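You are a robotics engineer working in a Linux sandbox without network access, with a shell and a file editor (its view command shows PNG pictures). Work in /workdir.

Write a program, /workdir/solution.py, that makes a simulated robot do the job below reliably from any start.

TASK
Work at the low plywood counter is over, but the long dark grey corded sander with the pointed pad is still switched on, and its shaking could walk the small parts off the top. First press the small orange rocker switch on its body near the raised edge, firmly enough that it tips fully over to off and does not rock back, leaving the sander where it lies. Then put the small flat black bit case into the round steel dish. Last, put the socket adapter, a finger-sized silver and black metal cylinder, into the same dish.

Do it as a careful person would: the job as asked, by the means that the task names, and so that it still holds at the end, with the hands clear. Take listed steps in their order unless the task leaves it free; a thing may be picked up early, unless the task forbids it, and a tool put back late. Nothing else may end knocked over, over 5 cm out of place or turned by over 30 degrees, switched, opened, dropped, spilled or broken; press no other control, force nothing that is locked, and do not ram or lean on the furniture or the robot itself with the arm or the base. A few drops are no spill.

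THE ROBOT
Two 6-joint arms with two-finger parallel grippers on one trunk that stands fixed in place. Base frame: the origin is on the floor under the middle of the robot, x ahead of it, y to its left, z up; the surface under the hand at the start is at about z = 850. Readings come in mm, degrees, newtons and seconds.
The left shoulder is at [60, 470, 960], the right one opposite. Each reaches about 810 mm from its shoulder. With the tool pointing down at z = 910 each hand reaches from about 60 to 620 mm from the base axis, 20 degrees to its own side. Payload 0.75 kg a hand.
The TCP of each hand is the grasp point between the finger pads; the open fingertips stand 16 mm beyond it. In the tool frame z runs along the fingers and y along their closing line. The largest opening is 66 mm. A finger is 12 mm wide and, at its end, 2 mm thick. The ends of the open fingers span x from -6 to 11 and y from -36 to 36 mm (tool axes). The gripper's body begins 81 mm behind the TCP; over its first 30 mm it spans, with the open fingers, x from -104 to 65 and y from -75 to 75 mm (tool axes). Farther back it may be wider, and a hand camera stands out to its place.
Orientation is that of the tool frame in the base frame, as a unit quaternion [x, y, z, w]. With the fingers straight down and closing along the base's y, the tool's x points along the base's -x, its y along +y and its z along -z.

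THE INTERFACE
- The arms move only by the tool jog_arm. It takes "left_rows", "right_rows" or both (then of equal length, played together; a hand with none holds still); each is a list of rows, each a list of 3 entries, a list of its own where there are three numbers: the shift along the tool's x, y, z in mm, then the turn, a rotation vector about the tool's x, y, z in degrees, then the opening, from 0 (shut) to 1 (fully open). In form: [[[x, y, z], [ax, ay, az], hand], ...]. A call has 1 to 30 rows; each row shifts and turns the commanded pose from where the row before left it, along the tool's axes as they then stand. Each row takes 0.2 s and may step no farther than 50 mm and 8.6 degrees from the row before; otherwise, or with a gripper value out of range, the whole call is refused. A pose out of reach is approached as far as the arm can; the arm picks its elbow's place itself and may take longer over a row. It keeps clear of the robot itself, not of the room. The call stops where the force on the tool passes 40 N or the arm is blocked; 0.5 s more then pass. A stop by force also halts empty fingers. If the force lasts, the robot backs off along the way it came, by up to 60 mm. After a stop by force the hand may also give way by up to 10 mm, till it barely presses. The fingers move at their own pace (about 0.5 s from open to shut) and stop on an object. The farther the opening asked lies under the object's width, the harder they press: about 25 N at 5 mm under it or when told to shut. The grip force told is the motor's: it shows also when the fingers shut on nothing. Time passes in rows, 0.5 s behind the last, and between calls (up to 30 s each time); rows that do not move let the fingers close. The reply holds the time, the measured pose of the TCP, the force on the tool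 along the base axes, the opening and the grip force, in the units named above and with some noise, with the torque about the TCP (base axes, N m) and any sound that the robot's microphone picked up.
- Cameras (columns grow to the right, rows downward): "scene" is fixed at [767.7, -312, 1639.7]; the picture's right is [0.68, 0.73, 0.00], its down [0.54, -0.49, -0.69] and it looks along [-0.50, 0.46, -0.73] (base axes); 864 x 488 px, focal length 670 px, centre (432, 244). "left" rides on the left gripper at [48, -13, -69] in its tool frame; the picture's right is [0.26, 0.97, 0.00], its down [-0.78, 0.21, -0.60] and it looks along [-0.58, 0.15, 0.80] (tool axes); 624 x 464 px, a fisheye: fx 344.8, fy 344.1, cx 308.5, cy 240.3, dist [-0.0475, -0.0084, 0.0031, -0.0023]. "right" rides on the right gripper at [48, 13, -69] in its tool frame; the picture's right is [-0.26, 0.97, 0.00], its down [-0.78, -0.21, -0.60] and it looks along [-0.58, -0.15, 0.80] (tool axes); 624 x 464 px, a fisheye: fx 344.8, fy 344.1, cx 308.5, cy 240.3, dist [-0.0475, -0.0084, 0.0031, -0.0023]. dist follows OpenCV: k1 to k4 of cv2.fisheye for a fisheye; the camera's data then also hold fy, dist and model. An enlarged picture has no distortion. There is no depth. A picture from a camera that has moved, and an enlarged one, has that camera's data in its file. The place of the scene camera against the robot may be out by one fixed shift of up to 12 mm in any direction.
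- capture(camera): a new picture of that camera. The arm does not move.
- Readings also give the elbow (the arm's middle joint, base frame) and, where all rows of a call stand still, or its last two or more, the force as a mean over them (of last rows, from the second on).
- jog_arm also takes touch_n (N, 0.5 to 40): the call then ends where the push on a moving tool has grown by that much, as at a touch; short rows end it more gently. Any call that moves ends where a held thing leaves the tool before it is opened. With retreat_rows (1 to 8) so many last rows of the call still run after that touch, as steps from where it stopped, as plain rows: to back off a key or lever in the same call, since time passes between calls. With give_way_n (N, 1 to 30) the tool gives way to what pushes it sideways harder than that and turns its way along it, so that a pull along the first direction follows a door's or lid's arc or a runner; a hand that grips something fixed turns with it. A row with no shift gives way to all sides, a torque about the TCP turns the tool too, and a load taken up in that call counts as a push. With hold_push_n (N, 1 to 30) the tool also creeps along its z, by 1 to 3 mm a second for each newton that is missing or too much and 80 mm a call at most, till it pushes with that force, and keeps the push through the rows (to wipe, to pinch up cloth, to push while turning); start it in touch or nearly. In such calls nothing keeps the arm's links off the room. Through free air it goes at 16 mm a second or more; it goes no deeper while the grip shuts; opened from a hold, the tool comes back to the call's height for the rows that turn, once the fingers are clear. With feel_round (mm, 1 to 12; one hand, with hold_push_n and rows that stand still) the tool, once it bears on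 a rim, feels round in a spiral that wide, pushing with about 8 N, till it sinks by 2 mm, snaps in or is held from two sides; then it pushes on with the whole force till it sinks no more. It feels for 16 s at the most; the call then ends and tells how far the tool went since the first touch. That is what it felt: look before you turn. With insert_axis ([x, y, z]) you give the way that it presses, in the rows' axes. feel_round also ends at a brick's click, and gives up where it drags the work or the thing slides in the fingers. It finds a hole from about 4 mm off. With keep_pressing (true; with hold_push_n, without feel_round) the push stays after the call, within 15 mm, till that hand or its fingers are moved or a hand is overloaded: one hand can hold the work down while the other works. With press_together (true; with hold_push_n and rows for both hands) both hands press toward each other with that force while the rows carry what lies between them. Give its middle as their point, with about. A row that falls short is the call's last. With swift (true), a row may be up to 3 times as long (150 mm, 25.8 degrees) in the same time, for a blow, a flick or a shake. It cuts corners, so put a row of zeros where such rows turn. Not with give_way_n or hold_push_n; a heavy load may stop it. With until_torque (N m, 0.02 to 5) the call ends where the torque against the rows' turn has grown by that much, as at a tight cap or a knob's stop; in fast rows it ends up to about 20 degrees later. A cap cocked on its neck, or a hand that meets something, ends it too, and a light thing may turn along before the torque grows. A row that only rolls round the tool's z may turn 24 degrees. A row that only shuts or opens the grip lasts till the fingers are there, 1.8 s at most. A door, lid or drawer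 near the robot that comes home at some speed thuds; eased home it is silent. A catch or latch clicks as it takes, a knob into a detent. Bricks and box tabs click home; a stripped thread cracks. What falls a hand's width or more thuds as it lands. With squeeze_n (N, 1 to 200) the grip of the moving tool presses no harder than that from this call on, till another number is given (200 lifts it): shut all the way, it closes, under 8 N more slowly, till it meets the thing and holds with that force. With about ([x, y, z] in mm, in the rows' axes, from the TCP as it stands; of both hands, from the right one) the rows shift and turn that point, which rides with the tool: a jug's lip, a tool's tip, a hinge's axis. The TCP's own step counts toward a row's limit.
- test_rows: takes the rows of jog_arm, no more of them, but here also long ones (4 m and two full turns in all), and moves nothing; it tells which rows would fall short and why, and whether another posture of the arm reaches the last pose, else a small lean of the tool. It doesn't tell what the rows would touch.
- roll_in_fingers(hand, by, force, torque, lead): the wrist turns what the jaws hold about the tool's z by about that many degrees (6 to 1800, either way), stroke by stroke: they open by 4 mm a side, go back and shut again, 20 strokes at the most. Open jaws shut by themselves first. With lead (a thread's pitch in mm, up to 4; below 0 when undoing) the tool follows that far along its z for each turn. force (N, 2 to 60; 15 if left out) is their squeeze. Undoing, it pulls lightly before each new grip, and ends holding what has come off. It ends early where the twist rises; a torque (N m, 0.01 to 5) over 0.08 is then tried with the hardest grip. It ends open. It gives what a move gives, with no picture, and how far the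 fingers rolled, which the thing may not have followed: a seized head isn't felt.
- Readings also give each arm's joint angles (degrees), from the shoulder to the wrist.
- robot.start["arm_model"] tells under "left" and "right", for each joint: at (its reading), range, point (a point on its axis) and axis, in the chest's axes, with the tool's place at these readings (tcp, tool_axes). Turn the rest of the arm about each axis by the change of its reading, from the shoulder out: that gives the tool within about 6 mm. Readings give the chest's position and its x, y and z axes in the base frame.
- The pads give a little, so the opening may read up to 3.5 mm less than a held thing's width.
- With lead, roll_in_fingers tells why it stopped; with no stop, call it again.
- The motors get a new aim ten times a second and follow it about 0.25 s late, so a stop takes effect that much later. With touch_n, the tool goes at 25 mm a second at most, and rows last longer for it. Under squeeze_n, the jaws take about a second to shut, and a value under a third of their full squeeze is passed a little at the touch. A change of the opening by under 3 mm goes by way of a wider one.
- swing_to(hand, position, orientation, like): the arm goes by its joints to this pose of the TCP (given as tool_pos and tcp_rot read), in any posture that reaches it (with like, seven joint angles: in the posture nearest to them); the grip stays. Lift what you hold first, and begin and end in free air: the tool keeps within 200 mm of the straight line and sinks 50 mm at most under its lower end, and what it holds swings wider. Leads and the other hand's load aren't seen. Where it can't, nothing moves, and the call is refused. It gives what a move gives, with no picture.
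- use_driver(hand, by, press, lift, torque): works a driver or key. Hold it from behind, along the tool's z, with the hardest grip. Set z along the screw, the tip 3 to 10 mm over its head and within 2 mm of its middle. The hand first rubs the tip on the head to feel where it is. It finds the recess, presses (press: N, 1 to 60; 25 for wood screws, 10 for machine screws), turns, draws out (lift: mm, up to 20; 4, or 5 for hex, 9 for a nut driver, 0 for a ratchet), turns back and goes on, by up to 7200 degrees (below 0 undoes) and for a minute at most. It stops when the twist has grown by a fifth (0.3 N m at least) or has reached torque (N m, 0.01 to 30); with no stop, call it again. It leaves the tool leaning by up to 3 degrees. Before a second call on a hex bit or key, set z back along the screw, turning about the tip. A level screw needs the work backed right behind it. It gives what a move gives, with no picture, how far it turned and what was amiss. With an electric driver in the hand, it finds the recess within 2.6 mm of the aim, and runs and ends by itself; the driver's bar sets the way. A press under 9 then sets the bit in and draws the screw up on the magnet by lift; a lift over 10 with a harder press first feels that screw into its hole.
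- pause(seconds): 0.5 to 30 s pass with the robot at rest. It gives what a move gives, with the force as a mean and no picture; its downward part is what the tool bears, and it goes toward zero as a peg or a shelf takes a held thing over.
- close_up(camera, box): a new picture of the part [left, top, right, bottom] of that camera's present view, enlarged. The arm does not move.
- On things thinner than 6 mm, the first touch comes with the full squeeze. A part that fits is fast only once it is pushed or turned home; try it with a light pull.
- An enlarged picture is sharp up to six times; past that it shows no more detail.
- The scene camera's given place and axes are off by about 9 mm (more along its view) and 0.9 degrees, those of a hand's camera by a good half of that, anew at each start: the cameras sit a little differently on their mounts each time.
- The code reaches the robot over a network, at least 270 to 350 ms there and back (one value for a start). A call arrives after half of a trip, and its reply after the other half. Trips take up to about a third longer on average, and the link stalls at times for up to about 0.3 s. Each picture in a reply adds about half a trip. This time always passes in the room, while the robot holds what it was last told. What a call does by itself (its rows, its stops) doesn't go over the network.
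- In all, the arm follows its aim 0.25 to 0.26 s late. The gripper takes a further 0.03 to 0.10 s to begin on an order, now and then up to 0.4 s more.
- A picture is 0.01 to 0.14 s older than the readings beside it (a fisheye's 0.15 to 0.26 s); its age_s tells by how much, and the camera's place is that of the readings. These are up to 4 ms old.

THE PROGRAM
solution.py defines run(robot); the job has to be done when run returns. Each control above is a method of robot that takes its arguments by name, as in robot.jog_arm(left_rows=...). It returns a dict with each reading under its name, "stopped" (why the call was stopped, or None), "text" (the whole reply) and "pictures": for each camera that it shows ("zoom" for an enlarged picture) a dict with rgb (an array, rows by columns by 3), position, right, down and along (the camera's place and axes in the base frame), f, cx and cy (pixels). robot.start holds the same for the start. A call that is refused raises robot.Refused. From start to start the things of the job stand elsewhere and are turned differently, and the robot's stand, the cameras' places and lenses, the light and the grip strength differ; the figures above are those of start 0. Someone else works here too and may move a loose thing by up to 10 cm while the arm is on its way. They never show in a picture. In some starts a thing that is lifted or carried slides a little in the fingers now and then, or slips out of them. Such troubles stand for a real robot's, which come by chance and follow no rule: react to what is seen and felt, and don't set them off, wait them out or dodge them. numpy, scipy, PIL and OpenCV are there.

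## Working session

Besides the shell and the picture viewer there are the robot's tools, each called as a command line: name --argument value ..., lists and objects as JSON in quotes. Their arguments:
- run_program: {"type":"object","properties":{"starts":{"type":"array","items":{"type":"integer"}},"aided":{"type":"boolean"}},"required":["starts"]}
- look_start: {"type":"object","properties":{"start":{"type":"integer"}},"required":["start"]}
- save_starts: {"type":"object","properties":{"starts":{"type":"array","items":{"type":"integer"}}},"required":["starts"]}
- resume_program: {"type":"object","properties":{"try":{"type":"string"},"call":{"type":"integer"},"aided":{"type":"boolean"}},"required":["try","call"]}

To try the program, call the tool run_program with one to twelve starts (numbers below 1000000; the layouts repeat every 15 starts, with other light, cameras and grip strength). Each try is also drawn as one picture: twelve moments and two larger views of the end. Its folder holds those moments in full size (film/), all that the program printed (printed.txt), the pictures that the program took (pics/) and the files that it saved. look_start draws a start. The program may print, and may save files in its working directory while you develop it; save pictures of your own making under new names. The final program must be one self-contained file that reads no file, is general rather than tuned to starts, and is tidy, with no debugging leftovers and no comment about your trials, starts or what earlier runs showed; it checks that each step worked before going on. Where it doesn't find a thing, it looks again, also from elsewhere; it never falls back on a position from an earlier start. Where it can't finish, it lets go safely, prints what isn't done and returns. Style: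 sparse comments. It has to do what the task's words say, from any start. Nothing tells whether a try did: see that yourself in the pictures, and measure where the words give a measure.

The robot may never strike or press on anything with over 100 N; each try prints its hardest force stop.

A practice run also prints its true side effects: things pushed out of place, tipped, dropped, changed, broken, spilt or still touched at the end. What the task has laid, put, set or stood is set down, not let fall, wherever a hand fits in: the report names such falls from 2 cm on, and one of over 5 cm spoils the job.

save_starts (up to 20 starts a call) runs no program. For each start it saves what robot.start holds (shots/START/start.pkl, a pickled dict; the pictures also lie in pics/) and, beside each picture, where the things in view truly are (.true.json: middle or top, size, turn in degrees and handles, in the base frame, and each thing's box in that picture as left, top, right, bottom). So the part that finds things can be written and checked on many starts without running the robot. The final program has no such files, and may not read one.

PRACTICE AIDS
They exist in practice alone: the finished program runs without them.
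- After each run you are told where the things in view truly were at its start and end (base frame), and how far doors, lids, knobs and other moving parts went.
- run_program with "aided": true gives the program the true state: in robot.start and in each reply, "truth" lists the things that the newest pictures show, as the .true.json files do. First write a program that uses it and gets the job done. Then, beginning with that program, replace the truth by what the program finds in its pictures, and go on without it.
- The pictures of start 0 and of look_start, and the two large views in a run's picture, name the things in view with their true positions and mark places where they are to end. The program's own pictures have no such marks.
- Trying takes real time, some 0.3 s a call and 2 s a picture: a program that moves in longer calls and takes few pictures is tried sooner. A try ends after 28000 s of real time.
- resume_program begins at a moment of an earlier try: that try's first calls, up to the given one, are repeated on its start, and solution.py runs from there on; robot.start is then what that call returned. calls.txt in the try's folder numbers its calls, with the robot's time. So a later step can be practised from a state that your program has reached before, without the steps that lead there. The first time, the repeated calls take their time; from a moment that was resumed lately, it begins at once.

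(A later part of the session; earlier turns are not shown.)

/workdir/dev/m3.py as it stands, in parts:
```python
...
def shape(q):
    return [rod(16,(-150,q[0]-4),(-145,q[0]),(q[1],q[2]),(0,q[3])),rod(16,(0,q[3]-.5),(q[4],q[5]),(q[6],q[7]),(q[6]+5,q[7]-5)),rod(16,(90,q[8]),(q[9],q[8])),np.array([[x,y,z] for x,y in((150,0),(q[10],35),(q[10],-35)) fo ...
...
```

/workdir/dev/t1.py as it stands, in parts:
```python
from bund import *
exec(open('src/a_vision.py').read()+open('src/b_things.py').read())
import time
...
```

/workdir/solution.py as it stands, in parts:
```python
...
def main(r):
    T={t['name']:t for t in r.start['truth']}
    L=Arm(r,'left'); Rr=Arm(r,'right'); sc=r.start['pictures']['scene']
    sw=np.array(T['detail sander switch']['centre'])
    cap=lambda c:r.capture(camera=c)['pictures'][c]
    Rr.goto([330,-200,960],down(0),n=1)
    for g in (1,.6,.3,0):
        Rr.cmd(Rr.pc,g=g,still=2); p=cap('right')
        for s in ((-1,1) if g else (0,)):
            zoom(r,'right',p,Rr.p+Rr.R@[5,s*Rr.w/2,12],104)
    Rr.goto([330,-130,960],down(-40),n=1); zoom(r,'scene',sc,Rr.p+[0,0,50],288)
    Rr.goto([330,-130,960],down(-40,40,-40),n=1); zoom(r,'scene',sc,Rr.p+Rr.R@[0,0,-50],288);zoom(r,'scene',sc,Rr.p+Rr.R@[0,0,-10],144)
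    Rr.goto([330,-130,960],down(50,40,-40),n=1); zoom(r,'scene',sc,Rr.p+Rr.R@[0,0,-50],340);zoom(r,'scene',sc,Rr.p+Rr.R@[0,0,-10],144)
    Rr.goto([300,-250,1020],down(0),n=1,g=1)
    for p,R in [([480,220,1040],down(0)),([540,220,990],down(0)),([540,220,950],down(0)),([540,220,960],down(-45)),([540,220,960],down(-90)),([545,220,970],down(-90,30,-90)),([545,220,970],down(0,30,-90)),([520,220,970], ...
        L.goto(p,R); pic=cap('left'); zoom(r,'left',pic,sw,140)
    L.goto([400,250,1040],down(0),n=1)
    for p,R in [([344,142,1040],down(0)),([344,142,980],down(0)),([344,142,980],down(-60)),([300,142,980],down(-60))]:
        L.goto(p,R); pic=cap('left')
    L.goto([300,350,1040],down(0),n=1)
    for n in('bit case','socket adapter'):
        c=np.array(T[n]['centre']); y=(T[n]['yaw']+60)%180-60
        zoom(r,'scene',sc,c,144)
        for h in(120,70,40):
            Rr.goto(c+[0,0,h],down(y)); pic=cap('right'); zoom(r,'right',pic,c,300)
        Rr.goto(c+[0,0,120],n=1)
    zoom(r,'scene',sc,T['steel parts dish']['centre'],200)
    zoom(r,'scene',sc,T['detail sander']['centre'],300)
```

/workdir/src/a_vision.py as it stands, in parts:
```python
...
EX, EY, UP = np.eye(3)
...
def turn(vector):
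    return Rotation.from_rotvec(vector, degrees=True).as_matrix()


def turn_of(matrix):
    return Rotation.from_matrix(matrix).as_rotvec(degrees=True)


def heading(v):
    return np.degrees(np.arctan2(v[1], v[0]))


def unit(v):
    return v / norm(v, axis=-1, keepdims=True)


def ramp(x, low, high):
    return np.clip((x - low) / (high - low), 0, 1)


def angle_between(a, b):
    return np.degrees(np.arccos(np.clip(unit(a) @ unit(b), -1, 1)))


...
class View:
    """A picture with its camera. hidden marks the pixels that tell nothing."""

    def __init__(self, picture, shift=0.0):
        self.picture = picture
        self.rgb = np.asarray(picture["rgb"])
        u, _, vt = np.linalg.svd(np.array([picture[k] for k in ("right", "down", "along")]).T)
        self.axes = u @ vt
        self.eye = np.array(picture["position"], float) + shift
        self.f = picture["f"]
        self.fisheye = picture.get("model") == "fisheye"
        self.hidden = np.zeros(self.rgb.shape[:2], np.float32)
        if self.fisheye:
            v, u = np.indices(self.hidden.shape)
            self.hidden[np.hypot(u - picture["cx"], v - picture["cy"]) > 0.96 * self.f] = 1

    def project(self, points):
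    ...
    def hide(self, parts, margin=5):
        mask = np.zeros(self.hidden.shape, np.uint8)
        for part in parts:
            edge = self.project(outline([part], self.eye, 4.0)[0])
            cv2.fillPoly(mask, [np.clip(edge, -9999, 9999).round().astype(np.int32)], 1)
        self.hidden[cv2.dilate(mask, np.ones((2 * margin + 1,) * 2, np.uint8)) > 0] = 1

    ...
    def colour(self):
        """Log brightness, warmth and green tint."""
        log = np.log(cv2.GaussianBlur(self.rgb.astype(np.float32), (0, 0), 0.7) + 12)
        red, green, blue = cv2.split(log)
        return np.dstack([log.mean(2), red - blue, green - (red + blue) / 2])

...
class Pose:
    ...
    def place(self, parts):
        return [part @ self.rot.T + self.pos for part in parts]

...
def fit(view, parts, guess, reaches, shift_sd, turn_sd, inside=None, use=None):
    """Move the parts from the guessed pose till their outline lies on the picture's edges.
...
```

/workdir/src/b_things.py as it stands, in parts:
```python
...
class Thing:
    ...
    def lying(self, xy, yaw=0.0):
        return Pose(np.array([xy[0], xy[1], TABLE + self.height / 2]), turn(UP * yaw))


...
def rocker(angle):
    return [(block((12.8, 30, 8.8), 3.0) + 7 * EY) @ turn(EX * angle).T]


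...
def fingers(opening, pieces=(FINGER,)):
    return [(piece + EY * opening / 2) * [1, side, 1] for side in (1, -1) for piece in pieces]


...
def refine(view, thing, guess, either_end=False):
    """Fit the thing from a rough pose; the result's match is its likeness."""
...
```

View /workdir/start0/pics/000_scene.png

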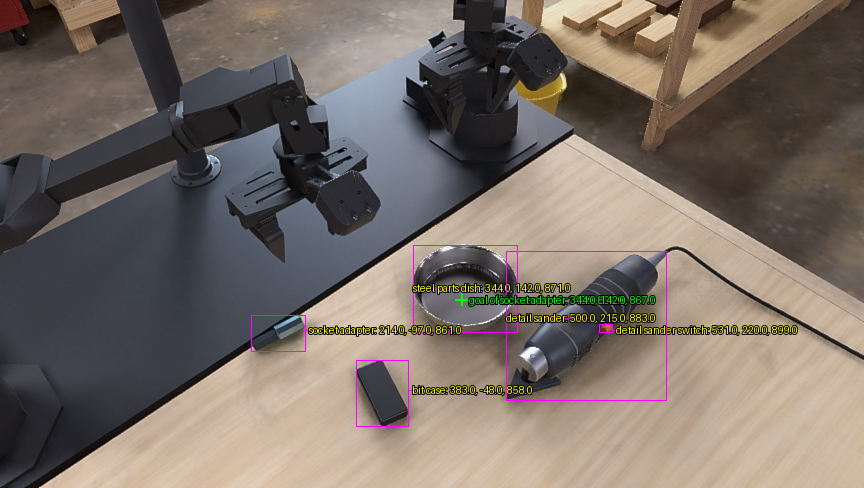

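View /workdir/runs/003_start0/film.png

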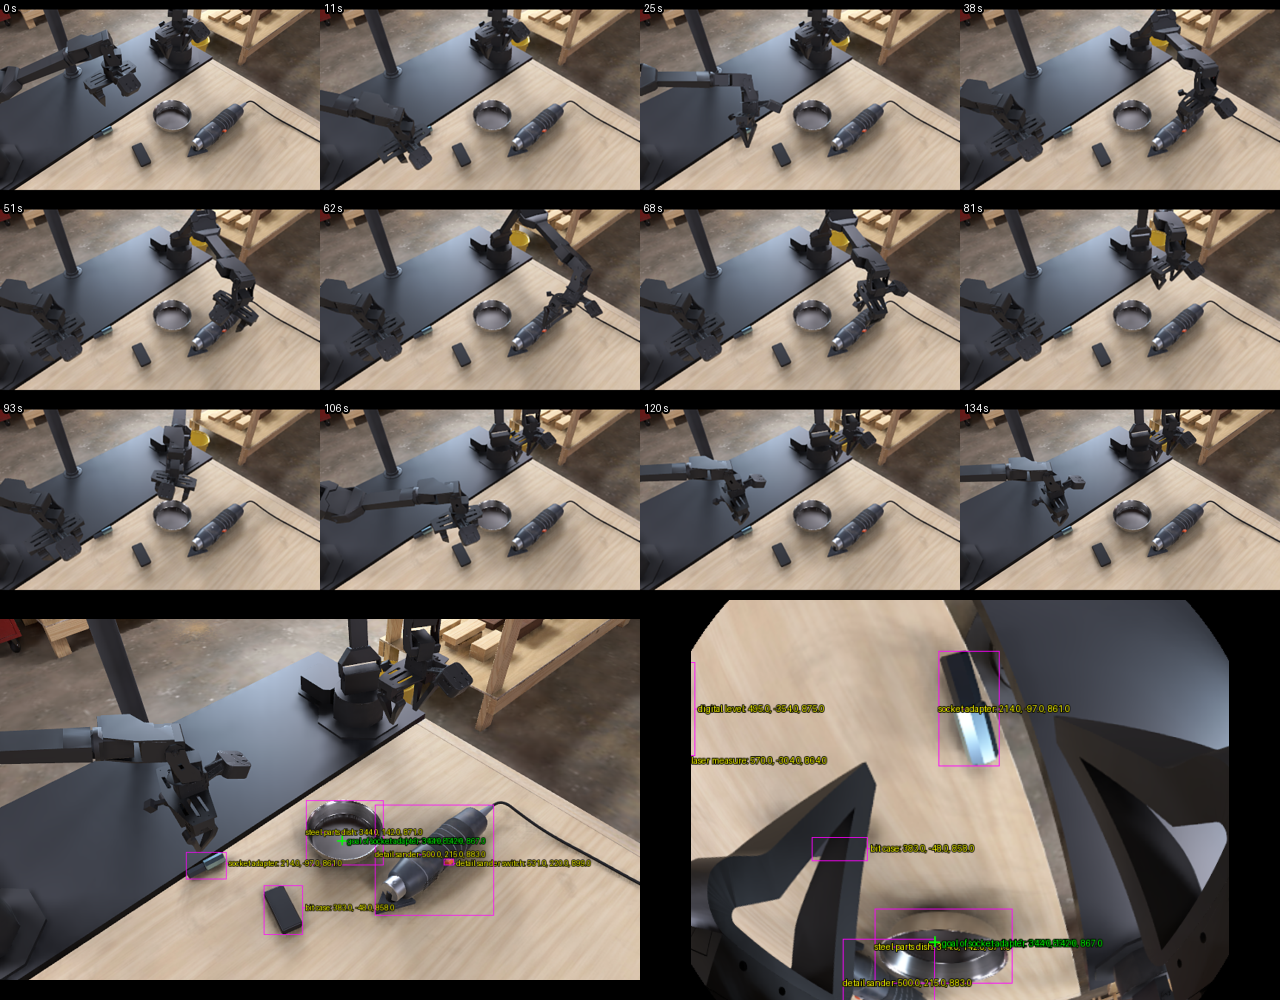

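```bash
cd /workdir; cat > dev/j1.py <<'E'
import sys; sys.path[:0]=['dev','src']
from bund import *
L=pickle.load(open('runs/003_start0/log.pkl','rb'))
st=L[0][2]
import pprint; pprint.pprint(st['arm_model']['left'],width=200); pprint.pprint(st['arm_model']['right'],width=200)
print(st.keys())
print(L[1][2]['text'])
E
python3 dev/j1.py
```

```text
{'at': [49.4, 3.45, 0.0, 71.11, 0.01, 106.1, 49.29],
 'axis': [[0.0, 0.0, -1.0], [0.7593, 0.6507, 0.0], [0.0, 0.0, 0.0], [0.7593, 0.6507, 0.0], [-0.6272, 0.7319, -0.2662], [0.7593, 0.6507, -0.0001], [0.0076, -0.0087, 0.9999]],
 'point': [[60.0, 470.0, -48.0], [60.0, 470.0, 0.0], [60.0, 470.0, 0.0], [110.4, 411.2, 295.9], [235.9, 264.8, 349.1], [298.6, 191.6, 375.7], [297.8, 192.5, 271.0]],
 'range': [[-175.0, 175.0], [-104.0, 70.0], [0.0, 0.0], [2.0, 178.0], [-175.0, 175.0], [-105.0, 126.0], [-175.0, 175.0]],
 'slides': [False, False, False, False, False, False, False],
 'tcp': [297.2, 193.3, 176.0],
 'tool_axes': [[-1.0, 0.0011, 0.0068], [0.0012, 1.0, 0.0087], [-0.0068, 0.0087, -0.9999]]}
{'at': [61.58, 26.53, 0.0, 47.12, 0.06, 107.16, 61.43],
 'axis': [[0.0, 0.0, 1.0], [-0.8795, 0.476, 0.0], [0.0, 0.0, 0.0], [-0.8795, 0.476, 0.0], [0.4567, 0.8439, 0.2815], [-0.8796, 0.4757, 0.001], [-0.0076, -0.012, -0.9999]],
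 'point': [[60.0, -470.0, -48.1], [60.0, -470.0, 0.0], [60.0, -470.0, 0.0], [149.1, -305.3, 241.8], [240.5, -136.5, 298.1], [286.2, -52.1, 326.2], [285.4, -53.4, 221.5]],
 'range': [[-175.0, 175.0], [-104.0, 70.0], [0.0, 0.0], [2.0, 178.0], [-175.0, 175.0], [-105.0, 126.0], [-175.0, 175.0]],
 'slides': [False, False, False, False, False, False, False],
 'tcp': [284.7, -54.5, 126.5],
 'tool_axes': [[-1.0, -0.0021, 0.0068], [-0.0021, 0.9999, -0.0119], [-0.0068, -0.012, -0.9999]]}
dict_keys(['stopped', 'text', 't', 'left_tool_pos', 'left_tcp_rot', 'left_force', 'left_torque', 'left_grip_width', 'left_gripper_force', 'left_joint angles', 'left_elbow', 'right_tool_pos', 'right_tcp_rot', 'right_force', 'right_torque', 'right_grip_width', 'right_gripper_force', 'right_joint angles', 'right_elbow', 'chest position', 'chest axes', 'truth', 'pictures', 'arm_model'])
t: 2.3
left_tool_pos: [297.1, 193.2, 1135.9]
left_tcp_rot: [0.001, 1.0, 0.004, -0.003]
left_force: [-1.2, 2.5, -2.2]
left_torque: [-0.08, 0.04, -0.02]
left_grip_width: 66.0
left_gripper_force: 0.0
left_joint angles: [49.4, 3.5, 0.0, 71.1, 0.0, 106.1, 49.3]
left_elbow: [110.0, 411.1, 1256.0]
right_tool_pos: [330.5, -198.6, 954.5]
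right_tcp_rot: [0.001, 1.0, -0.002, -0.008]
right_force: [11.6, 12.7, 0.3]
right_torque: [-0.11, 0.14, -0.04]
right_grip_width: 66.0
right_gripper_force: 0.0
right_joint angles: [44.8, 8.1, 0.0, 100.2, 0.6, 72.5, 44.7]
right_elbow: [132.1, -399.2, 1249.1]
right joints allow a turn about the tool's z of: [130.0, -220.0]
chest position: [-0.1, -0.1, 959.9]
chest axes: [[1.0, 0.0, 0.0], [0.0, 1.0, 0.0], [0.0, 0.0, 1.0]]
```

```bash
cd /workdir; cat > dev/j1.py <<'E'
import sys; sys.path[:0]=['dev','src']
from bund import *
L=pickle.load(open(f'runs/{sys.argv[1]}/log.pkl','rb'))
st=L[0][2]
U,F,H=306.,300.,200.
C=turn(EY*90)
def ik(sh,p):
    w=p.pos-H*p.rot[:,2]-sh; d=norm(w); az=heading(w)
    dip=-np.degrees(np.arcsin(w[2]/d)+np.arccos(np.clip((U*U+d*d-F*F)/(2*U*d),-1,1)))
    bend=np.degrees(np.arccos(np.clip((d*d-U*U-F*F)/(2*U*F),-1,1)))
    fore=turn(UP*az)@turn(EY*(dip+bend))
    return np.r_[az,dip,bend,Rotation.from_matrix(fore.T@p.rot@C.T).as_euler('XYX',degrees=True)]
rd=lambda o,h:Pose(np.array(o[h+'_tool_pos']),Rotation.from_quat(o[h+'_tcp_rot']).as_matrix())
for h,s in(('left',1),('right',-1)):
    sh=np.array([60,470*s,960.]); c=rd(st,h); q0=ik(sh,c); print(q0,st[h+'_joint angles'])
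    for i,(n,k,o) in enumerate(L):
        if n=='jog_arm' and h+'_rows' in k:
            for d,r,g in k[h+'_rows']: c=Pose(c.pos+c.rot@d,c.rot@turn(r))
            q=ik(sh,rd(o,h)); qc=ik(sh,c)
            f=lambda a,p=1:' '.join(f'{x:6.{p}f}' for x in (a+180)%360-180)
            print(f'{i:3d} q',f(q[[1,2,4]],0),'| dq',f(q-q0),'| lead',f(qc-q,2)); q0=q
E
python3 dev/j1.py 003_start0
```

```text
[-49.42 -75.38  59.98   0.04 105.98 -49.29] [49.4, 3.4, 0.0, 71.1, 0.0, 106.1, 49.3]
 26 q    -52     44     98 | dq   18.6   23.5  -16.1    0.0   -7.8   18.2 | lead   0.04   0.67  -0.59  -0.04  -0.23   0.37
 27 q    -51     43     98 | dq    0.1    1.0   -0.9   -0.0    0.2    0.1 | lead  -0.02   0.51  -0.53  -0.02  -0.39   0.32
 30 q    -38     30     98 | dq    3.2   13.1  -13.4   -0.3   -0.1    3.3 | lead  -0.02   0.95  -1.55   0.26   0.61   0.24
 31 q    -36     27     99 | dq    0.1    1.4   -2.3   -0.0    0.9    0.1 | lead  -0.10   0.56  -0.87   0.26   0.31   0.17
 34 q    -37     38     90 | dq    0.1   -0.2   10.5   -0.0   -9.0   -0.0 | lead  -0.23  -1.33  -0.03   0.28   0.08   0.11
 35 q    -37     36     93 | dq   -0.1    0.1   -1.8   -0.1    2.3    0.0 | lead  -0.29  -1.23  -1.00   0.34   0.34  -0.05
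 38 q    -37     35     93 | dq   -0.0   -0.1   -0.8   -0.0    0.2   45.0 | lead  -0.14  -1.24   0.49   0.34  -0.49   0.10
 39 q    -37     33     95 | dq   -0.1    0.1   -1.7    0.1    1.9    0.1 | lead  -0.10  -1.06   0.01   0.24  -0.43  -0.00
 42 q    -37     35     92 | dq    0.1   -0.1    1.6   -0.1   -2.1   44.8 | lead  -0.14  -1.22   0.59   0.34  -0.21   0.19
 43 q    -37     35     94 | dq   -0.0    0.0   -0.2    0.0    1.1    0.1 | lead  -0.14  -1.46  -0.35   0.32   0.15   0.03
 46 q    -44     54     75 | dq   10.2   -7.8   18.8  -29.3  -18.2   16.2 | lead  -0.03  -2.18   0.56  -0.02  -0.39   0.08
 47 q    -45     53     77 | dq    0.0   -0.9   -0.9   -0.3    2.0   -1.1 | lead  -0.06  -1.91  -0.80   0.62   0.14  -0.31
 50 q    -46     54     75 | dq    0.1   -0.2    1.0   -0.1   -2.1  -88.2 | lead  -0.10  -1.08   0.44   0.39  -0.32  -0.62
 51 q    -46     54     76 | dq   -0.0    0.0    0.0    0.1    0.7   -0.9 | lead  -0.06  -1.50  -0.24   0.46  -0.07  -0.22
 54 q    -43     43     90 | dq  -11.4    2.1  -10.6   29.7   14.4  -76.7 | lead   0.01   0.40  -0.23   0.26  -0.19  -0.25
 55 q    -43     43     90 | dq    0.1    0.4   -0.3   -0.0   -0.0   -0.1 | lead   0.06   0.38  -0.24   0.29  -0.32  -0.04
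 58 q    -43     43     91 | dq    0.0    0.2   -0.3   -0.0    0.2  -59.5 | lead  -0.08  -0.20   0.32   0.34  -0.37  -0.59
 59 q    -43     43     90 | dq   -0.0   -0.1    0.2    0.1   -0.2   -0.4 | lead  -0.03  -0.03   0.00   0.23  -0.09  -0.13
 62 q    -68     71     89 | dq   -4.4  -25.4   28.0   -0.0   -1.6  115.1 | lead  -0.08  -1.57   0.54   0.24  -0.18   0.37
 63 q    -65     64     91 | dq  -16.2    3.6   -7.0    0.2    2.3  -15.8 | lead  -0.06   0.71  -0.64   0.09  -0.14  -0.06
 64 q    -64     63     91 | dq   -0.1    0.8   -0.7    0.1   -0.0   -0.1 | lead   0.02   0.69  -0.68   0.01  -0.17   0.02
 66 q    -64     72     81 | dq   -0.0    0.3    9.4    0.1  -10.5   -0.0 | lead   0.04   0.57   0.74  -0.05  -0.67   0.05
 67 q    -64     74     79 | dq    0.0    0.1    1.5   -0.1   -1.6    0.0 | lead   0.06   0.68   0.61   0.03  -0.56   0.05
 69 q    -63     73     80 | dq    0.0    0.1   -0.5   -0.0    1.2   59.9 | lead   0.02   0.39  -0.24   0.04  -0.26   0.11
 70 q    -63     73     80 | dq   -0.0    0.2   -0.3    0.0    0.1    0.1 | lead   0.07   0.66  -0.32   0.04  -0.46   0.06
 72 q    -67     80     78 | dq   -4.6   -3.3    6.7    0.0   -2.0   -4.6 | lead  -0.07  -1.72   0.77   0.03  -0.54  -0.08
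 73 q    -67     80     79 | dq   -0.1   -0.8    0.1   -0.0    1.0   -0.1 | lead  -0.05  -1.68   0.03   0.07  -0.20  -0.07
 75 q    -95    100     85 | dq   27.1  -27.9   20.4   -0.2    6.0  -31.9 | lead   0.10  -0.54   0.12   0.26   0.16  -0.84
[ 61.61 -52.22  35.84  -0.03 107.15  61.49] [61.6, 26.5, 0.0, 47.1, 0.1, 107.2, 61.4]
  1 q    -71     89     72 | dq  -16.8  -18.5   53.2    0.5  -34.7  -16.7 | lead   0.16  -1.06   0.32  -0.51  -0.07   0.20
  2 q    -71     89     73 | dq   -0.1   -0.0   -0.0    0.1    0.1   -0.2 | lead   0.26  -1.06   0.33  -0.59  -0.17   0.44
  6 q    -71     89     73 | dq   -0.1   -0.1    0.0   -0.0    0.0    0.1 | lead   0.33  -1.00   0.29  -0.59  -0.19   0.39
 10 q    -71     89     73 | dq   -0.0   -0.1    0.1    0.0   -0.0   -0.0 | lead   0.33  -0.91   0.20  -0.59  -0.18   0.39
 14 q    -71     89     73 | dq   -0.1   -0.1    0.2   -0.0   -0.1   -0.1 | lead   0.38  -0.81   0.03  -0.59  -0.12   0.45
 17 q    -63     76     76 | dq    6.8    8.0  -13.1   -0.2    3.8   46.5 | lead   0.17   0.71  -0.33  -0.37  -0.02   0.53
 19 q    -57     75     86 | dq   16.3    6.4   -0.9  -37.6    9.5   24.3 | lead   0.20   0.97  -0.38  -0.60   0.31   0.49
 22 q    -56     75     86 | dq    0.2    0.2    0.1   -0.3   -0.1  -89.1 | lead   0.02   0.81  -0.47  -0.26   0.36  -0.44
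 25 q    -84     93     81 | dq  -25.5  -27.5   17.7   37.7   -4.3   15.4 | lead   0.11  -0.70   0.09  -0.13  -0.05   0.82
 77 q    -42     38     93 | dq    9.8   42.3  -55.1    0.1   11.8   26.2 | lead   0.38   0.89  -0.75  -0.23   0.26   0.63
 78 q    -41     37     93 | dq    0.5    0.8   -0.6   -0.0    0.0    0.5 | lead   0.22   0.56  -0.20  -0.21  -0.21   0.46
 81 q    -41     46     84 | dq   -0.1    0.2    8.9    0.0   -9.4    0.1 | lead  -0.00   0.16  -0.06  -0.23   0.30   0.04
 82 q    -41     47     83 | dq   -0.1   -0.0    0.8    0.0   -0.6   -0.1 | lead  -0.03  -0.01  -0.27  -0.27   0.52   0.02
 85 q    -40     50     79 | dq   -0.0    0.4    2.8    0.0   -4.0   -0.1 | lead   0.11   0.85   0.19  -0.31  -0.03   0.18
 86 q    -40     52     77 | dq    0.0   -0.1    2.0    0.0   -1.9    0.0 | lead   0.07   0.98  -0.17  -0.32   0.20   0.15
 89 q    -40     38     93 | dq    0.1   -0.1  -13.8   -0.1   15.6    0.1 | lead  -0.05  -0.38  -0.93  -0.22   0.53   0.07
 91 q    -68     81     78 | dq   15.0  -27.3   42.6   -0.2  -15.1  -82.5 | lead  -0.01  -1.20   0.51  -0.00  -0.33  -0.45
 92 q    -68     81     78 | dq   -0.0   -0.5    0.1    0.0    0.5   -0.3 | lead  -0.01  -1.26  -0.01  -0.05   0.14  -0.19
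 95 q    -67     87     69 | dq    0.0    1.1    6.0   -0.1   -9.2    0.0 | lead  -0.03   0.93   0.56   0.00  -0.46  -0.22
 96 q    -67     88     67 | dq    0.0    0.4    1.6   -0.0   -2.0    0.0 | lead  -0.08   0.87   0.39   0.00  -0.23  -0.27
 99 q    -65     90     64 | dq   -0.0    1.9    1.4    0.0   -3.3   -0.1 | lead  -0.05   0.91   0.48   0.00  -0.36  -0.16
100 q    -64     91     62 | dq    0.0    0.3    1.4   -0.0   -1.7    0.0 | lead  -0.09   0.98   0.36   0.00  -0.32  -0.21
103 q    -68     82     77 | dq    0.0   -3.4   -9.1   -0.1   15.1    0.1 | lead  -0.08  -1.01  -0.93   0.10   0.35  -0.22
```

```bash
cd /workdir; python3 - <<'E'
s=open('src/a_vision.py').read()
s=s.replace('''def angle_between(a, b):
    return np.degrees(np.arccos(np.clip(unit(a) @ unit(b), -1, 1)))
''','''def swing(a, b):
    """The least turn that takes the direction a to b."""
    axis = np.cross(a, b)
    return axis / (norm(axis) + 1e-12) * np.degrees(np.arctan2(norm(axis), a @ b))


def wrap(angle, period=360):
    return (angle + period / 2) % period - period / 2
''')
s=s.replace('''    def __init__(self, picture, shift=0.0):''','''    def __init__(self, picture):''').replace('''np.array(picture["position"], float) + shift''','''np.array(picture["position"], float)''')
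open('src/a_vision.py','w').write(s)
E
cat > src/c_arm.py <<'E'


# ---------------------------------------------------------------- the arms

class Setback(Exception):
    """A step did not work out."""


UPPER_ARM, FOREARM, HAND = 306.0, 300.0, 200.0
WRIST_REACH = 580.0
FULL_OPENING = 66.0
# How far a joint's command must lead it, backward and forward, to overcome its friction.
LEAD = np.array([[-0.05, -1.1, -0.5, -0.2, -0.25, -0.2], [0.05, 0.6, 0.4, 0.2, 0.25, 0.2]])


def downward(yaw, pitch=0.0):
    """Fingers down, leaning toward yaw by pitch, with the hand camera behind them."""
    return turn(UP * yaw) @ turn(-EY * pitch) @ np.diag([-1.0, 1.0, -1.0])


def tip_at(point, rot):
    return Pose(point - rot @ TIP, rot)


class Arm:
    def __init__(self, robot, side):
        self.robot, self.side = robot, side
        self.shoulder = np.array([60.0, 470.0 if side == "left" else -470.0, 960.0])
        self.tilt = np.zeros(3)     # of the true hand against its reading, in the arm's plane
        self.mounts = []            # measured offsets of the hand camera
        self.read(robot.start)
        self.aim = self.joints(self.reading)
        self.opening = FULL_OPENING

    def read(self, reply):
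        self.reading = Pose(np.array(reply[f"{self.side}_tool_pos"], float),
                            Rotation.from_quat(reply[f"{self.side}_tcp_rot"]).as_matrix())
        self.width = reply[f"{self.side}_grip_width"]
        self.reply = reply

    def bearing(self, point):
        return heading(point[:2] - self.shoulder[:2])

    def skew(self, point):
        return turn(turn(UP * self.bearing(point)) @ self.tilt)

    @property
    def tool(self):
        return Pose(self.reading.pos, self.skew(self.reading.pos) @ self.reading.rot)

    @property
    def tip(self):
        return self.tool.pos + self.tool.rot @ TIP

    def as_read(self, pose):
        return Pose(pose.pos, self.skew(pose.pos).T @ pose.rot)

    def wrist(self, pose):
        return pose.pos - HAND * pose.rot[:, 2] - self.shoulder

    def joints(self, pose):
        wrist = self.wrist(pose)
        cosine = (wrist @ wrist - UPPER_ARM ** 2 - FOREARM ** 2) / (2 * UPPER_ARM * FOREARM)
        bend = np.arccos(np.clip(cosine, -1, 1))
        dip = -np.arcsin(unit(wrist)[2]) - np.arctan2(FOREARM * np.sin(bend),
                                                      UPPER_ARM + FOREARM * np.cos(bend))
        dip, bend = np.degrees([dip, bend])
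        forearm = turn(UP * heading(wrist)) @ turn(EY * (dip + bend))
        hand = Rotation.from_matrix(forearm.T @ pose.rot @ turn(EY * -90))
        return np.r_[heading(wrist), dip, bend, hand.as_euler("XYX", degrees=True)]

    def pose_at(self, joints):
        upper = turn(UP * joints[0]) @ turn(EY * joints[1])
        fore = upper @ turn(EY * joints[2])
        hand = fore @ Rotation.from_euler("XYX", joints[3:], degrees=True).as_matrix()
        return Pose(self.shoulder + (UPPER_ARM * upper + FOREARM * fore + HAND * hand)[:, 0],
                    hand @ turn(EY * 90))

    def reaches(self, pose, margin=0.0):
        pose = self.as_read(pose)
        wrist, joints = self.wrist(pose), self.joints(pose)
        return (norm(wrist) < WRIST_REACH - margin and norm(wrist[:2]) > 140
                and joints[4] < 120 and abs(joints[5]) < 165)

    def eased(self, pose):
        """The pose with the fingers leaning outward just enough to reach it."""
        across = turn(UP * self.bearing(pose.pos)) @ -EY
        for lean in range(0, 46, 3):
            leaning = Pose(pose.pos, turn(across * lean) @ pose.rot)
            if self.reaches(leaning):
                return leaning
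        raise Setback(f"out of the {self.side} arm's reach")

    def jog(self, rows):
        for first in range(0, len(rows), 30):
            reply = self.robot.jog_arm(**{f"{self.side}_rows": rows[first:first + 30]})
            self.read(reply)
            if reply["stopped"]:
                self.aim = self.joints(self.reading)
                raise Setback(f"the {self.side} arm was stopped: {reply['stopped']}")

    def grip(self, opening):
        self.opening = min(opening, FULL_OPENING)
        self.jog([[[0, 0, 0], [0, 0, 0], self.opening / FULL_OPENING]] * 2)

    def move(self, goal, step=25.0):
        """Go straight to the goal, with the joints' friction fed forward."""
        start, goal = self.reading, self.as_read(goal)
        first, last = self.joints(start), self.joints(goal)
        shift, lean = goal.pos - start.pos, swing(start.rot[:, 2], goal.rot[:, 2])
        spin = abs(last[5] - first[5] - last[0] + first[0])
        shares = np.linspace(0, 1, 2 + int(max(norm(shift) / step, (norm(lean) + spin) / 4.5)))
        path = np.array([self.joints(Pose(start.pos + s * shift, turn(s * lean) @ start.rot))
                         for s in shares])
        path[:, 5] = first[5] + shares * (last[5] - first[5])
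        lead, rows = np.clip(self.aim - first, *LEAD), []
        for change in np.diff(path, axis=0):
            before, led = self.pose_at(self.aim), lead
            lead = np.clip(lead + 8 * change, *LEAD)
            self.aim = self.aim + change + lead - led
            after = self.pose_at(self.aim)
            rows.append([((after.pos - before.pos) @ before.rot).tolist(),
                         turn_of(before.rot.T @ after.rot).tolist(), self.opening / FULL_OPENING])
        self.jog(rows)

    def settle(self, goal, within=1.2, step=15.0):
        for _ in range(4):
            self.move(goal, step)
            if norm(self.reading.pos - goal.pos) < within:
                break

    def own_view(self, picture):
        """A picture of this hand's camera, placed by the fingers that show in it."""
        view, hand = View(picture), self.reading
        if view.fisheye and self.width > FULL_OPENING - 1 and len(self.mounts) < 7:
            seen = max((fit(view, fingers(FULL_OPENING), Pose(hand.pos + x * hand.rot[:, 0], hand.rot),
                            (8, 6, 4, 2, 1, 1), 8, 0.5, use=lambda p: p[:, 2] > -25)
                        for x in (0, 6, -6)), key=lambda p: p.match)
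            if seen.match > 0.6:
                self.mounts.append((seen.pos - hand.pos) @ hand.rot)
        if self.mounts:
            view.eye = view.eye - hand.rot @ np.median(self.mounts, 0)
        skew = self.skew(hand.pos)
        view.eye, view.axes = hand.pos + skew @ (view.eye - hand.pos), skew @ view.axes
        view.hide(self.tool.place(fingers(self.width, (FINGER, KNUCKLE))))
        return view

    def look(self):
        return self.own_view(self.robot.capture(camera=self.side)["pictures"][self.side])

    def level_by(self, pose):
        """Learn the hand's tilt from a thing known to lie flat; gives its corrected pose."""
        hand, fix = self.reading.pos, swing(pose.rot[:, 2], UP)
        self.tilt = self.tilt + fix @ turn(UP * self.bearing(hand))
        return Pose(hand + turn(fix) @ (pose.pos - hand), turn(fix) @ pose.rot,
                    pose.match, pose.shown)
E
cat > dev/rec.py <<'E'


import pickle
np.set_printoptions(precision=1,suppress=True,linewidth=200)
class Rec:
    def __init__(s,robot):
        s.r=robot; s.start=robot.start; s.Refused=robot.Refused; s.log=[('start',{},robot.start)]; s.T={}; s.up(robot.start); s.f=open('trace.txt','w')
    def up(s,o):
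        for t in o.get('truth') or []: s.T[t['name']]=t
    def __getattr__(s,n):
        f=getattr(s.r,n)
        def g(**k):
            o=f(**k); s.log.append((n,k,o)); s.up(o); return o
        return g
    def save(s): pickle.dump(s.log,open('log.pkl','wb')); s.f.close()
    def say(s,*a): print(len(s.log)-1,*a,file=s.f,flush=True)
_move=Arm.move
def move(s,goal,step=25.):
    try: _move(s,goal,step)
    finally:
        o=s.reply; ex=[l for l in o['text'].split('\n') if not l.startswith(('t:','left_','right_','chest','left joints','right joints'))]
        s.robot.say(s.side[0],'tip',goal.pos+goal.rot@TIP,'e',s.tool.pos-goal.pos,'er',turn_of(s.tool.rot@goal.rot.T),'lead',(s.aim-s.joints(s.reading))[[0,1,2,4]],'F',np.array(o[s.side+'_force']).round(),'w',s.width,ex or '')
Arm.move=move
def zoom(arm,v,X,w):
    u=v.project(X); H,W=v.rgb.shape[:2]
    u=np.clip(u,w/2,[W-w/2-1,H-w/2-1])
    return arm.own_view(arm.robot.close_up(camera=arm.side,box=[int(u[0]-w/2),int(u[1]-w/2),int(u[0]+w/2),int(u[1]+w/2)])['pictures']['zoom'])
def szoom(r,v,X,w):
    u=v.project(X); H,W=v.rgb.shape[:2]; h=w*H/W
    u=np.clip(u,[w/2,h/2],[W-w/2-1,H-h/2-1])
    return View(r.close_up(camera='scene',box=[int(u[0]-w/2),int(u[1]-h/2),int(u[0]+w/2),int(u[1]+h/2)])['pictures']['zoom'])
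def run(robot):
    r=Rec(robot)
    try: main(r)
    finally: r.save()
E
cat > dev/e2.py <<'E'
def main(r):
    T=r.T; L=Arm(r,'left'); R=Arm(r,'right'); sc=View(r.start['pictures']['scene'])
    piv=np.array(T['detail sander switch']['pivot'])
    R.move(Pose(np.array([300,-330,1060.]),downward(20)))
    d=np.array(T['steel parts dish']['centre'])
    L.settle(tip_at(d+[30,0,120],downward(0))); v=L.look()
    p=refine(v,DISH,DISH.lying(d)); r.say('dish',p.pos,p.match,p.shown); p=L.level_by(p); r.say(p.pos,L.tilt,L.mounts)
    sw=Pose(piv,turn(UP*-90))
    def edge(a): return sw.pos+sw.rot@turn(EX*a)@ROCKER_EDGE
    def see(a=ROCKER_ON):
        v=L.look(); z=zoom(L,v,edge(a),140); z.off_wood
        out=[]
        for a in (ROCKER_ON,ROCKER_OFF):
            p=fit(z,rocker(a),sw,(8,6,4,2,1,1),15,1,inside=ramp((z.colour[...,1]/2-z.colour[...,2]),.3,.65),use=lambda x:np.hypot(x[:,1]+22,x[:,2]+9)>33)
            r.say('sw',a,p.pos,round(p.match,2),round(p.shown,2),T['detail sander switch']['now'],T['detail sander']['centre']); out.append(p)
        return out
    rot=downward(0,15)
    L.settle(L.eased(tip_at(edge(41)+[0,0,90],rot))); sw=see()[0]
    L.settle(tip_at(edge(41)+[0,0,45],rot)); sw=see()[0]
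    L.grip(0)
    L.settle(tip_at(edge(41)+[0,0,25],rot)); sw=see()[0]
    L.settle(tip_at(edge(41)+[-2,0,10],rot)); see()
    for a in (55,47,41,35,29,23,17,11,5,0):
        L.move(tip_at(edge(a),rot),3); szoom(r,sc,piv,144); r.say(a,T['detail sander switch']['now'],T['detail sander switch']['pivot'])
    see()
    L.settle(tip_at(edge(41)+[0,0,25],rot)); see(); szoom(r,sc,piv,144)
    L.grip(66)
    L.settle(tip_at(edge(41)+[0,0,45],rot)); see()
E
cat > dev/mk.sh <<'E'
cd /workdir; cat src/*.py "$@" > solution.py
E
sh dev/mk.sh dev/rec.py dev/e2.py; python3 -c "
import solution as s, pickle, numpy as np
class R: start=pickle.load(open('shots/0/start.pkl','rb'))
a=s.Arm(R,'left'); p=a.pose_at(a.aim); print(a.aim,p.pos-a.reading.pos,abs(p.rot-a.reading.rot).max())"
```

```text
[-49.4 -75.4  60.    0.  106.  -49.3] [ 0. -0. -0.] 2.749536709423239e-16
```

run_program --starts '[0]' --aided true

```text
start 0: the program ran to its end; ended at 63 s after 60 calls; force stops 0; side effects: none; picture: runs/006_start0/film.png
truly, at the start (base frame, mm): detail sander switch middle [531.0, 220.0, 899.0], turned to 30.0 degrees (shut 0.0, open 30.0); bit case middle [383.0, -48.0, 858.0], turned 164.0 degrees; steel parts dish middle [344.0, 142.0, 871.0], turned 107.0 degrees; socket adapter middle [214.0, -97.0, 861.0], turned -98.0 degrees; detail sander middle [500.0, 215.0, 883.0], turned -90.0 degrees; laser measure power button middle [570.0, -266.0, 884.0], slid to -0.0 (shut 0.0, open 4.0); laser measure measure button middle [570.0, -290.0, 884.0], slid to -0.0 (shut 0.0, open 4.0); digital level middle [495.0, -354.0, 875.0], turned -90.0 degrees; laser measure middle [570.0, -304.0, 864.0], turned -90.0 degrees
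truly, at the end (base frame, mm): detail sander switch middle [533.0, 220.0, 894.0], turned to -0.0 degrees (shut 0.0, open 30.0); bit case middle [383.0, -48.0, 858.0], turned 164.0 degrees; steel parts dish middle [344.0, 142.0, 871.0], turned 107.0 degrees; socket adapter middle [214.0, -97.0, 861.0], turned -98.0 degrees; detail sander middle [500.0, 215.0, 883.0], turned -90.0 degrees; digital level power button middle [495.0, -277.0, 906.0], slid to -0.0 (shut 0.0, open 4.0); digital level middle [495.0, -354.0, 875.0], turned -90.0 degrees; laser measure measure button middle [570.0, -290.0, 884.0], slid to -0.0 (shut 0.0, open 4.0); laser measure power button middle [570.0, -266.0, 884.0], slid to -0.0 (shut 0.0, open 4.0); laser measure middle [570.0, -304.0, 864.0], turned -90.0 degrees; moisture meter power button middle [650.0, -263.0, 882.0], slid to -0.0 (shut 0.0, open 4.0); moisture meter middle [650.0, -311.0, 863.0], turned -90.0 degrees; pine cleat first screw middle [520.0, -675.0, 900.0], slid to 0.0 (shut 0.0, open 20.0)
truly, parts that move: detail sander switch turns from 0 (shut) to 30 (open) degrees: 30 at the start, -0 to 30 on the way, -0 at the end; laser measure power button slides from 0 (shut) to 4 (open) mm: -0 at the start, -0 to -0 on the way, -0 at the end; laser measure measure button slides from 0 (shut) to 4 (open) mm: -0 at the start, -0 to -0 on the way, -0 at the end; moisture meter power button slides from 0 (shut) to 4 (open) mm: -0 at the start, -0 to -0 on the way, -0 at the end; digital level power button slides from 0 (shut) to 4 (open) mm: -0 at the start, -0 to -0 on the way, -0 at the end; pine cleat first screw slides from 0 (shut) to 20 (open) mm: 0 at the start, 0 to 0 on the way, 0 at the end
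```

```bash
cd /workdir; cat runs/006_start0/trace.txt; ls runs/006_start0/pics | grep png | tr '\n' ' '; cat dev/mont.py
```

```text
1 r tip [ 296.6 -331.2 1044. ] e [-1.8  0.3  0.1] er [ 0.7 -0.1  0. ] lead [ 0.1 -0.5 -0.1  0.1] F [11.  8.  6.] w 66.0 
2 l tip [374. 142. 991.] e [-2.2  0.1  0.6] er [ 0.   0.2 -0.1] lead [ 0.2  0.8 -0.7 -0.4] F [-14.  14.  -5.] w 66.0 
3 l tip [374. 142. 991.] e [ 1.7  0.1 -0.7] er [-0.1  0.2 -0.1] lead [-0.1  0.5 -0.4 -0.5] F [-14.  14.  -6.] w 66.0 
4 l tip [374. 142. 991.] e [ 1.8  0.6 -1.8] er [ 0.2 -0.1 -0.1] lead [-0.2 -1.3  0.4 -0.4] F [ 14. -14.   5.] w 66.0 
5 l tip [374. 142. 991.] e [-0.9  0.4 -3.2] er [0.3 0.3 0.2] lead [-0.1 -1.5  0.1  0.2] F [ 17. -16.   4.] w 66.0 
6 dish [346.7 145.  869.3] 0.875 0.6808510638297872
6 [348.2 144.8 869. ] [ 0.4 -0.5  0. ] [array([ 2.3, -1.5,  1.2])]
7 l tip [533.8 220.  998.1] e [-1.8 -1.5  1.9] er [-0.2  0.1 -0.2] lead [ 0.1  0.3 -0.4 -0.5] F [-21.  12.  -7.] w 66.0 
8 l tip [533.8 220.  998.1] e [ 2.2 -0.4  0.7] er [-0.3 -0.4  0.1] lead [ 0.   0.5  0.3 -0.1] F [ 0. -1.  6.] w 66.0 
9 l tip [533.8 220.  998.1] e [-1.2  1.9 -0.9] er [0.4 0.7 0.2] lead [-0.2 -0.6  0.7 -0.7] F [-7.  3. -2.] w 66.0 
10 l tip [533.8 220.  998.1] e [ 0.1  1.1 -2.1] er [0.2 0.3 0. ] lead [-0.3 -1.2  0.6 -0.7] F [ 19. -10.   6.] w 66.0 
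12 sw 41.0 [525.3 222.2 892.2] 1.0 1.0 30.0 [500.0, 215.0, 883.0]
12 sw 11.0 [522.3 222.2 898.2] 1.0 1.0 30.0 [500.0, 215.0, 883.0]
13 l tip [537.1 222.2 953.3] e [-0.7 -0.6 -0.3] er [-0.1 -0.1 -0.5] lead [-0.1  0.6  0.2 -0.4] F [ 4. -3.  6.] w 66.0 
15 sw 41.0 [524.2 221.2 892.3] 1.0 1.0 30.0 [500.0, 215.0, 883.0]
15 sw 11.0 [521.3 221.2 898.4] 1.0 1.0 30.0 [500.0, 215.0, 883.0]
17 l tip [536.  221.1 933.4] e [ 0.2  1.2 -1.6] er [0.1 0.1 0. ] lead [-0.3  0.5  0.3 -0.2] F [-0.  0.  4.] w 0.0 
18 l tip [536.  221.1 933.4] e [-0.8  1.4 -2.1] er [0.4 0.4 0. ] lead [-0.3 -0.4 -0.6 -0.1] F [-13.   9.  -6.] w 0.0 
19 l tip [536.  221.1 933.4] e [-0.8 -0.5 -0.9] er [0.2 0.3 0.1] lead [-0.2 -1.3 -0.4 -0.6] F [-7.  5. -7.] w 0.0 
20 l tip [536.  221.1 933.4] e [-1.  -1.9 -2.1] er [-0.4  0.1 -0.3] lead [-0.  -1.3  0.  -0.1] F [ 18. -13.   3.] w 0.0 
22 sw 41.0 [523.9 220.5 892.5] 0.98 1.0 30.0 [500.0, 215.0, 883.0]
22 sw 11.0 [521.  220.6 898.9] 0.99 1.0 30.0 [500.0, 215.0, 883.0]
23 l tip [533.7 220.5 918.6] e [-0.6  1.2 -1.3] er [-0.1  0.   0.1] lead [-0.2  0.6 -0.2  0.2] F [ 4. -2.  6.] w 0.0 
24 l tip [533.7 220.5 918.6] e [-1.4  1.8 -2.4] er [0.1 0.5 0.2] lead [-0.3  0.6 -0.9  0.2] F [-19.  12.  -3.] w 0.0 
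25 l tip [533.7 220.5 918.6] e [ 0.6 -0.4 -0.4] er [ 0.4 -0.1 -0.2] lead [-0.2  0.4 -0.6 -0.4] F [-17.  10.  -3.] w 0.0 
27 sw 41.0 [523.7 220.5 892.3] 0.9 0.64 30.0 [500.0, 215.0, 883.0]
27 sw 11.0 [520.9 220.5 898.6] 0.91 0.72 30.0 [500.0, 215.0, 883.0]
28 l tip [531.5 220.5 911. ] e [-0.3 -1.5 -1.1] er [-0.2  0.4 -0.2] lead [-0.2 -1.4  0.6 -0.6] F [ 18. -10.   2.] w 0.0 
29 55 30.0 [522.0, 220.0, 892.0]
30 l tip [534.  220.5 909.8] e [-0.1 -2.   0.5] er [-0.7 -0.3  0.1] lead [-0.1  0.6 -0.7  0.1] F [-13.   8.  -1.] w 0.0 
31 47 30.0 [522.0, 220.0, 892.0]
32 l tip [535.7 220.5 908.6] e [-0.2  0.1  0.8] er [0.4 0.  0. ] lead [ 0.2  0.5 -0.4 -0.2] F [-20.  10.  -2.] w 0.0 
33 41 29.0 [522.0, 220.0, 892.0]
34 l tip [537.3 220.5 907.3] e [0.5 0.4 0.4] er [-0.3  0.   0.1] lead [ 0.   0.6 -0.5 -0.2] F [-16.   9.   1.] w 0.0 
35 35 22.0 [522.0, 220.0, 892.0]
36 l tip [538.8 220.5 905.8] e [0.1 0.5 0.5] er [-0.3  0.   0.2] lead [-0.2  0.8 -0.6 -0.1] F [-15.  10.   1.] w 0.0 
37 29 17.3 [522.0, 220.0, 892.0]
38 l tip [540.1 220.5 904.2] e [ 0.8 -1.2 -2.3] er [0.1 0.3 0. ] lead [-0.1  0.2 -0.  -0.5] F [-20.  12.  -1.] w 0.0 ['heard: click']
39 23 0.1 [522.0, 220.0, 892.0]
40 l tip [541.2 220.5 902.4] e [ 0.9 -0.9 -1.2] er [ 0.3 -0.1 -0.3] lead [ 0.1 -1.4  0.7 -0.5] F [ 16. -10.   3.] w 0.0 
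41 17 0.1 [522.0, 220.0, 892.0]
42 l tip [542.2 220.5 900.5] e [-0.5 -0.6 -0.2] er [-0.1  0.  -0. ] lead [ 0.1 -1.4  0.6 -0.4] F [16. -9.  4.] w 0.0 
43 11 -0.0 [522.0, 220.0, 892.0]
44 l tip [542.9 220.5 898.6] e [-0.4 -0.9  2.2] er [-0.5 -0.1  0.3] lead [ 0.1  0.6 -0.4 -0.3] F [-19.  11.  -1.] w 0.0 
45 5 -0.0 [522.0, 220.0, 892.0]
46 l tip [543.4 220.5 896.9] e [ 0.6 -1.5  3.9] er [-0.3 -0.2 -0.4] lead [ 0.1  0.8 -0.1 -0.5] F [-22.  11.   1.] w 0.0 
47 0 -0.0 [522.0, 220.0, 892.0]
49 sw 41.0 [527.1 220.  884.9] 0.75 0.58 -0.0 [500.0, 215.0, 883.0]
49 sw 11.0 [523.4 220.  892.4] 0.81 0.65 -0.0 [500.0, 215.0, 883.0]
50 l tip [535.7 220.5 933.6] e [  1.3   3.8 -10.8] er [0.8 0.7 0.3] lead [-0.3 -1.9 -0.8  0.3] F [ -1.   1. -10.] w 0.0 
51 l tip [535.7 220.5 933.6] e [ 0.4  0.1 -0.7] er [0.2 0.4 0.1] lead [-0.4 -2.3 -0.2 -0.3] F [ 1.  0. -9.] w 0.0 
53 sw 41.0 [527.6 220.8 885.2] 0.94 1.0 -0.0 [500.0, 215.0, 883.0]
53 sw 11.0 [524.1 220.8 892.4] 0.91 1.0 -0.0 [500.0, 215.0, 883.0]
56 l tip [535.7 220.5 953.6] e [-1.2  0.1 -2.3] er [ 0.2  0.3 -0.1] lead [-0.1 -1.9 -0.8  0.3] F [-0.  0. -9.] w 66.0 
57 l tip [535.7 220.5 953.6] e [-0.1 -0.2  2.2] er [-0.1  0.   0.1] lead [ 0.  -1.8 -0.5 -0. ] F [-2.  0. -9.] w 66.0 
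58 l tip [535.7 220.5 953.6] e [ 0.  -0.3  0.6] er [-0.2 -0.1  0.2] lead [-0.  -1.1  0.4 -0.2] F [16. -9.  4.] w 66.0 
60 sw 41.0 [528.4 221.4 884.6] 0.9 1.0 -0.0 [500.0, 215.0, 883.0]
60 sw 11.0 [524.9 221.4 891.8] 0.88 1.0 -0.0 [500.0, 215.0, 883.0]
000_left.png 000_right.png 000_scene.png 007_left.png 013_left.png 014_zoom.png 017_left.png 018_zoom.png 025_left.png 026_zoom.png 031_left.png 032_zoom.png 034_zoom.png 037_zoom.png 039_zoom.png 041_zoom.png 044_zoom.png 046_zoom.png 048_zoom.png 051_zoom.png 053_zoom.png 055_zoom.png 056_left.png 057_zoom.png 061_left.png 062_zoom.png 063_zoom.png 069_left.png 070_zoom.png import sys,cv2,numpy as np,os
def mont(ims,cols,w,out,labels=None):
    ims=[cv2.resize(i,(w,int(i.shape[0]*w/i.shape[1])),interpolation=cv2.INTER_AREA) for i in ims]
    ims=[cv2.cvtColor(i,cv2.COLOR_GRAY2BGR) if i.ndim==2 else i for i in ims]
    if labels:
        for i,l in zip(ims,labels): cv2.putText(i,str(l),(4,16),0,.55,(0,0,0),3);cv2.putText(i,str(l),(4,16),0,.55,(0,255,255),1)
    rows=[]
    for k in range(0,len(ims),cols):
        r=ims[k:k+cols]; h=max(i.shape[0] for i in r); row=np.zeros((h,w*cols,3),np.uint8)
        for j,i in enumerate(r): row[:i.shape[0],j*w:(j+1)*w]=i
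        rows.append(row)
    cv2.imwrite(out,np.vstack(rows))
if __name__=='__main__':
    fs=sys.argv[4:]
    mont([cv2.imread(f) for f in fs],int(sys.argv[2]),int(sys.argv[3]),sys.argv[1],[os.path.basename(f)[:-4] for f in fs])
```

```bash
cd /workdir; P=runs/006_start0/pics; python3 dev/mont.py dev/v.png 4 420 $P/013_left.png $P/014_zoom.png $P/017_left.png $P/018_zoom.png $P/025_left.png $P/026_zoom.png $P/061_left.png $P/062_zoom.png $P/032_zoom.png $P/057_zoom.png $P/069_left.png $P/070_zoom.png $P/034_zoom.png $P/044_zoom.png $P/055_zoom.png $P/063_zoom.png; python3 -c "
import pickle
L=pickle.load(open('runs/006_start0/log.pkl','rb')); print({k:v for k,v in L[38][2].items() if k not in('truth','text')})"
```

```text
{'stopped': None, 't': 43.4, 'left_tool_pos': [540.3, 219.3, 918.3], 'left_tcp_rot': [0.0, 0.992, 0.0, 0.123], 'left_force': [-20.5, 11.6, -1.3], 'left_torque': [-0.25, -0.2, 0.04], 'left_grip_width': 0.0, 'left_gripper_force': 19.6, 'left_joint angles': [30.1, 31.6, 0.0, 72.4, -7.8, 63.9, 32.8], 'left_elbow': [240.0, 366.0, 1184.1], 'right_tool_pos': [297.0, -331.8, 1061.0], 'right_tcp_rot': [-0.172, 0.985, 0.008, 0.006], 'right_force': [3.1, 1.5, 0.9], 'right_torque': [-0.04, 0.02, -0.02], 'right_grip_width': 66.0, 'right_gripper_force': 0.0, 'right_joint angles': [29.8, -16.6, 0.0, 107.3, 0.6, 88.5, 9.9], 'right_elbow': [35.0, -484.0, 1264.9], "left joints allow a turn about the tool's z of": [200.0, -140.0], 'chest position': [-0.1, -0.1, 959.9], 'chest axes': [[1.0, 0.0, 0.0], [0.0, 1.0, 0.0], [0.0, 0.0, 1.0]], 'heard': 'click', 'pictures': {}}
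```

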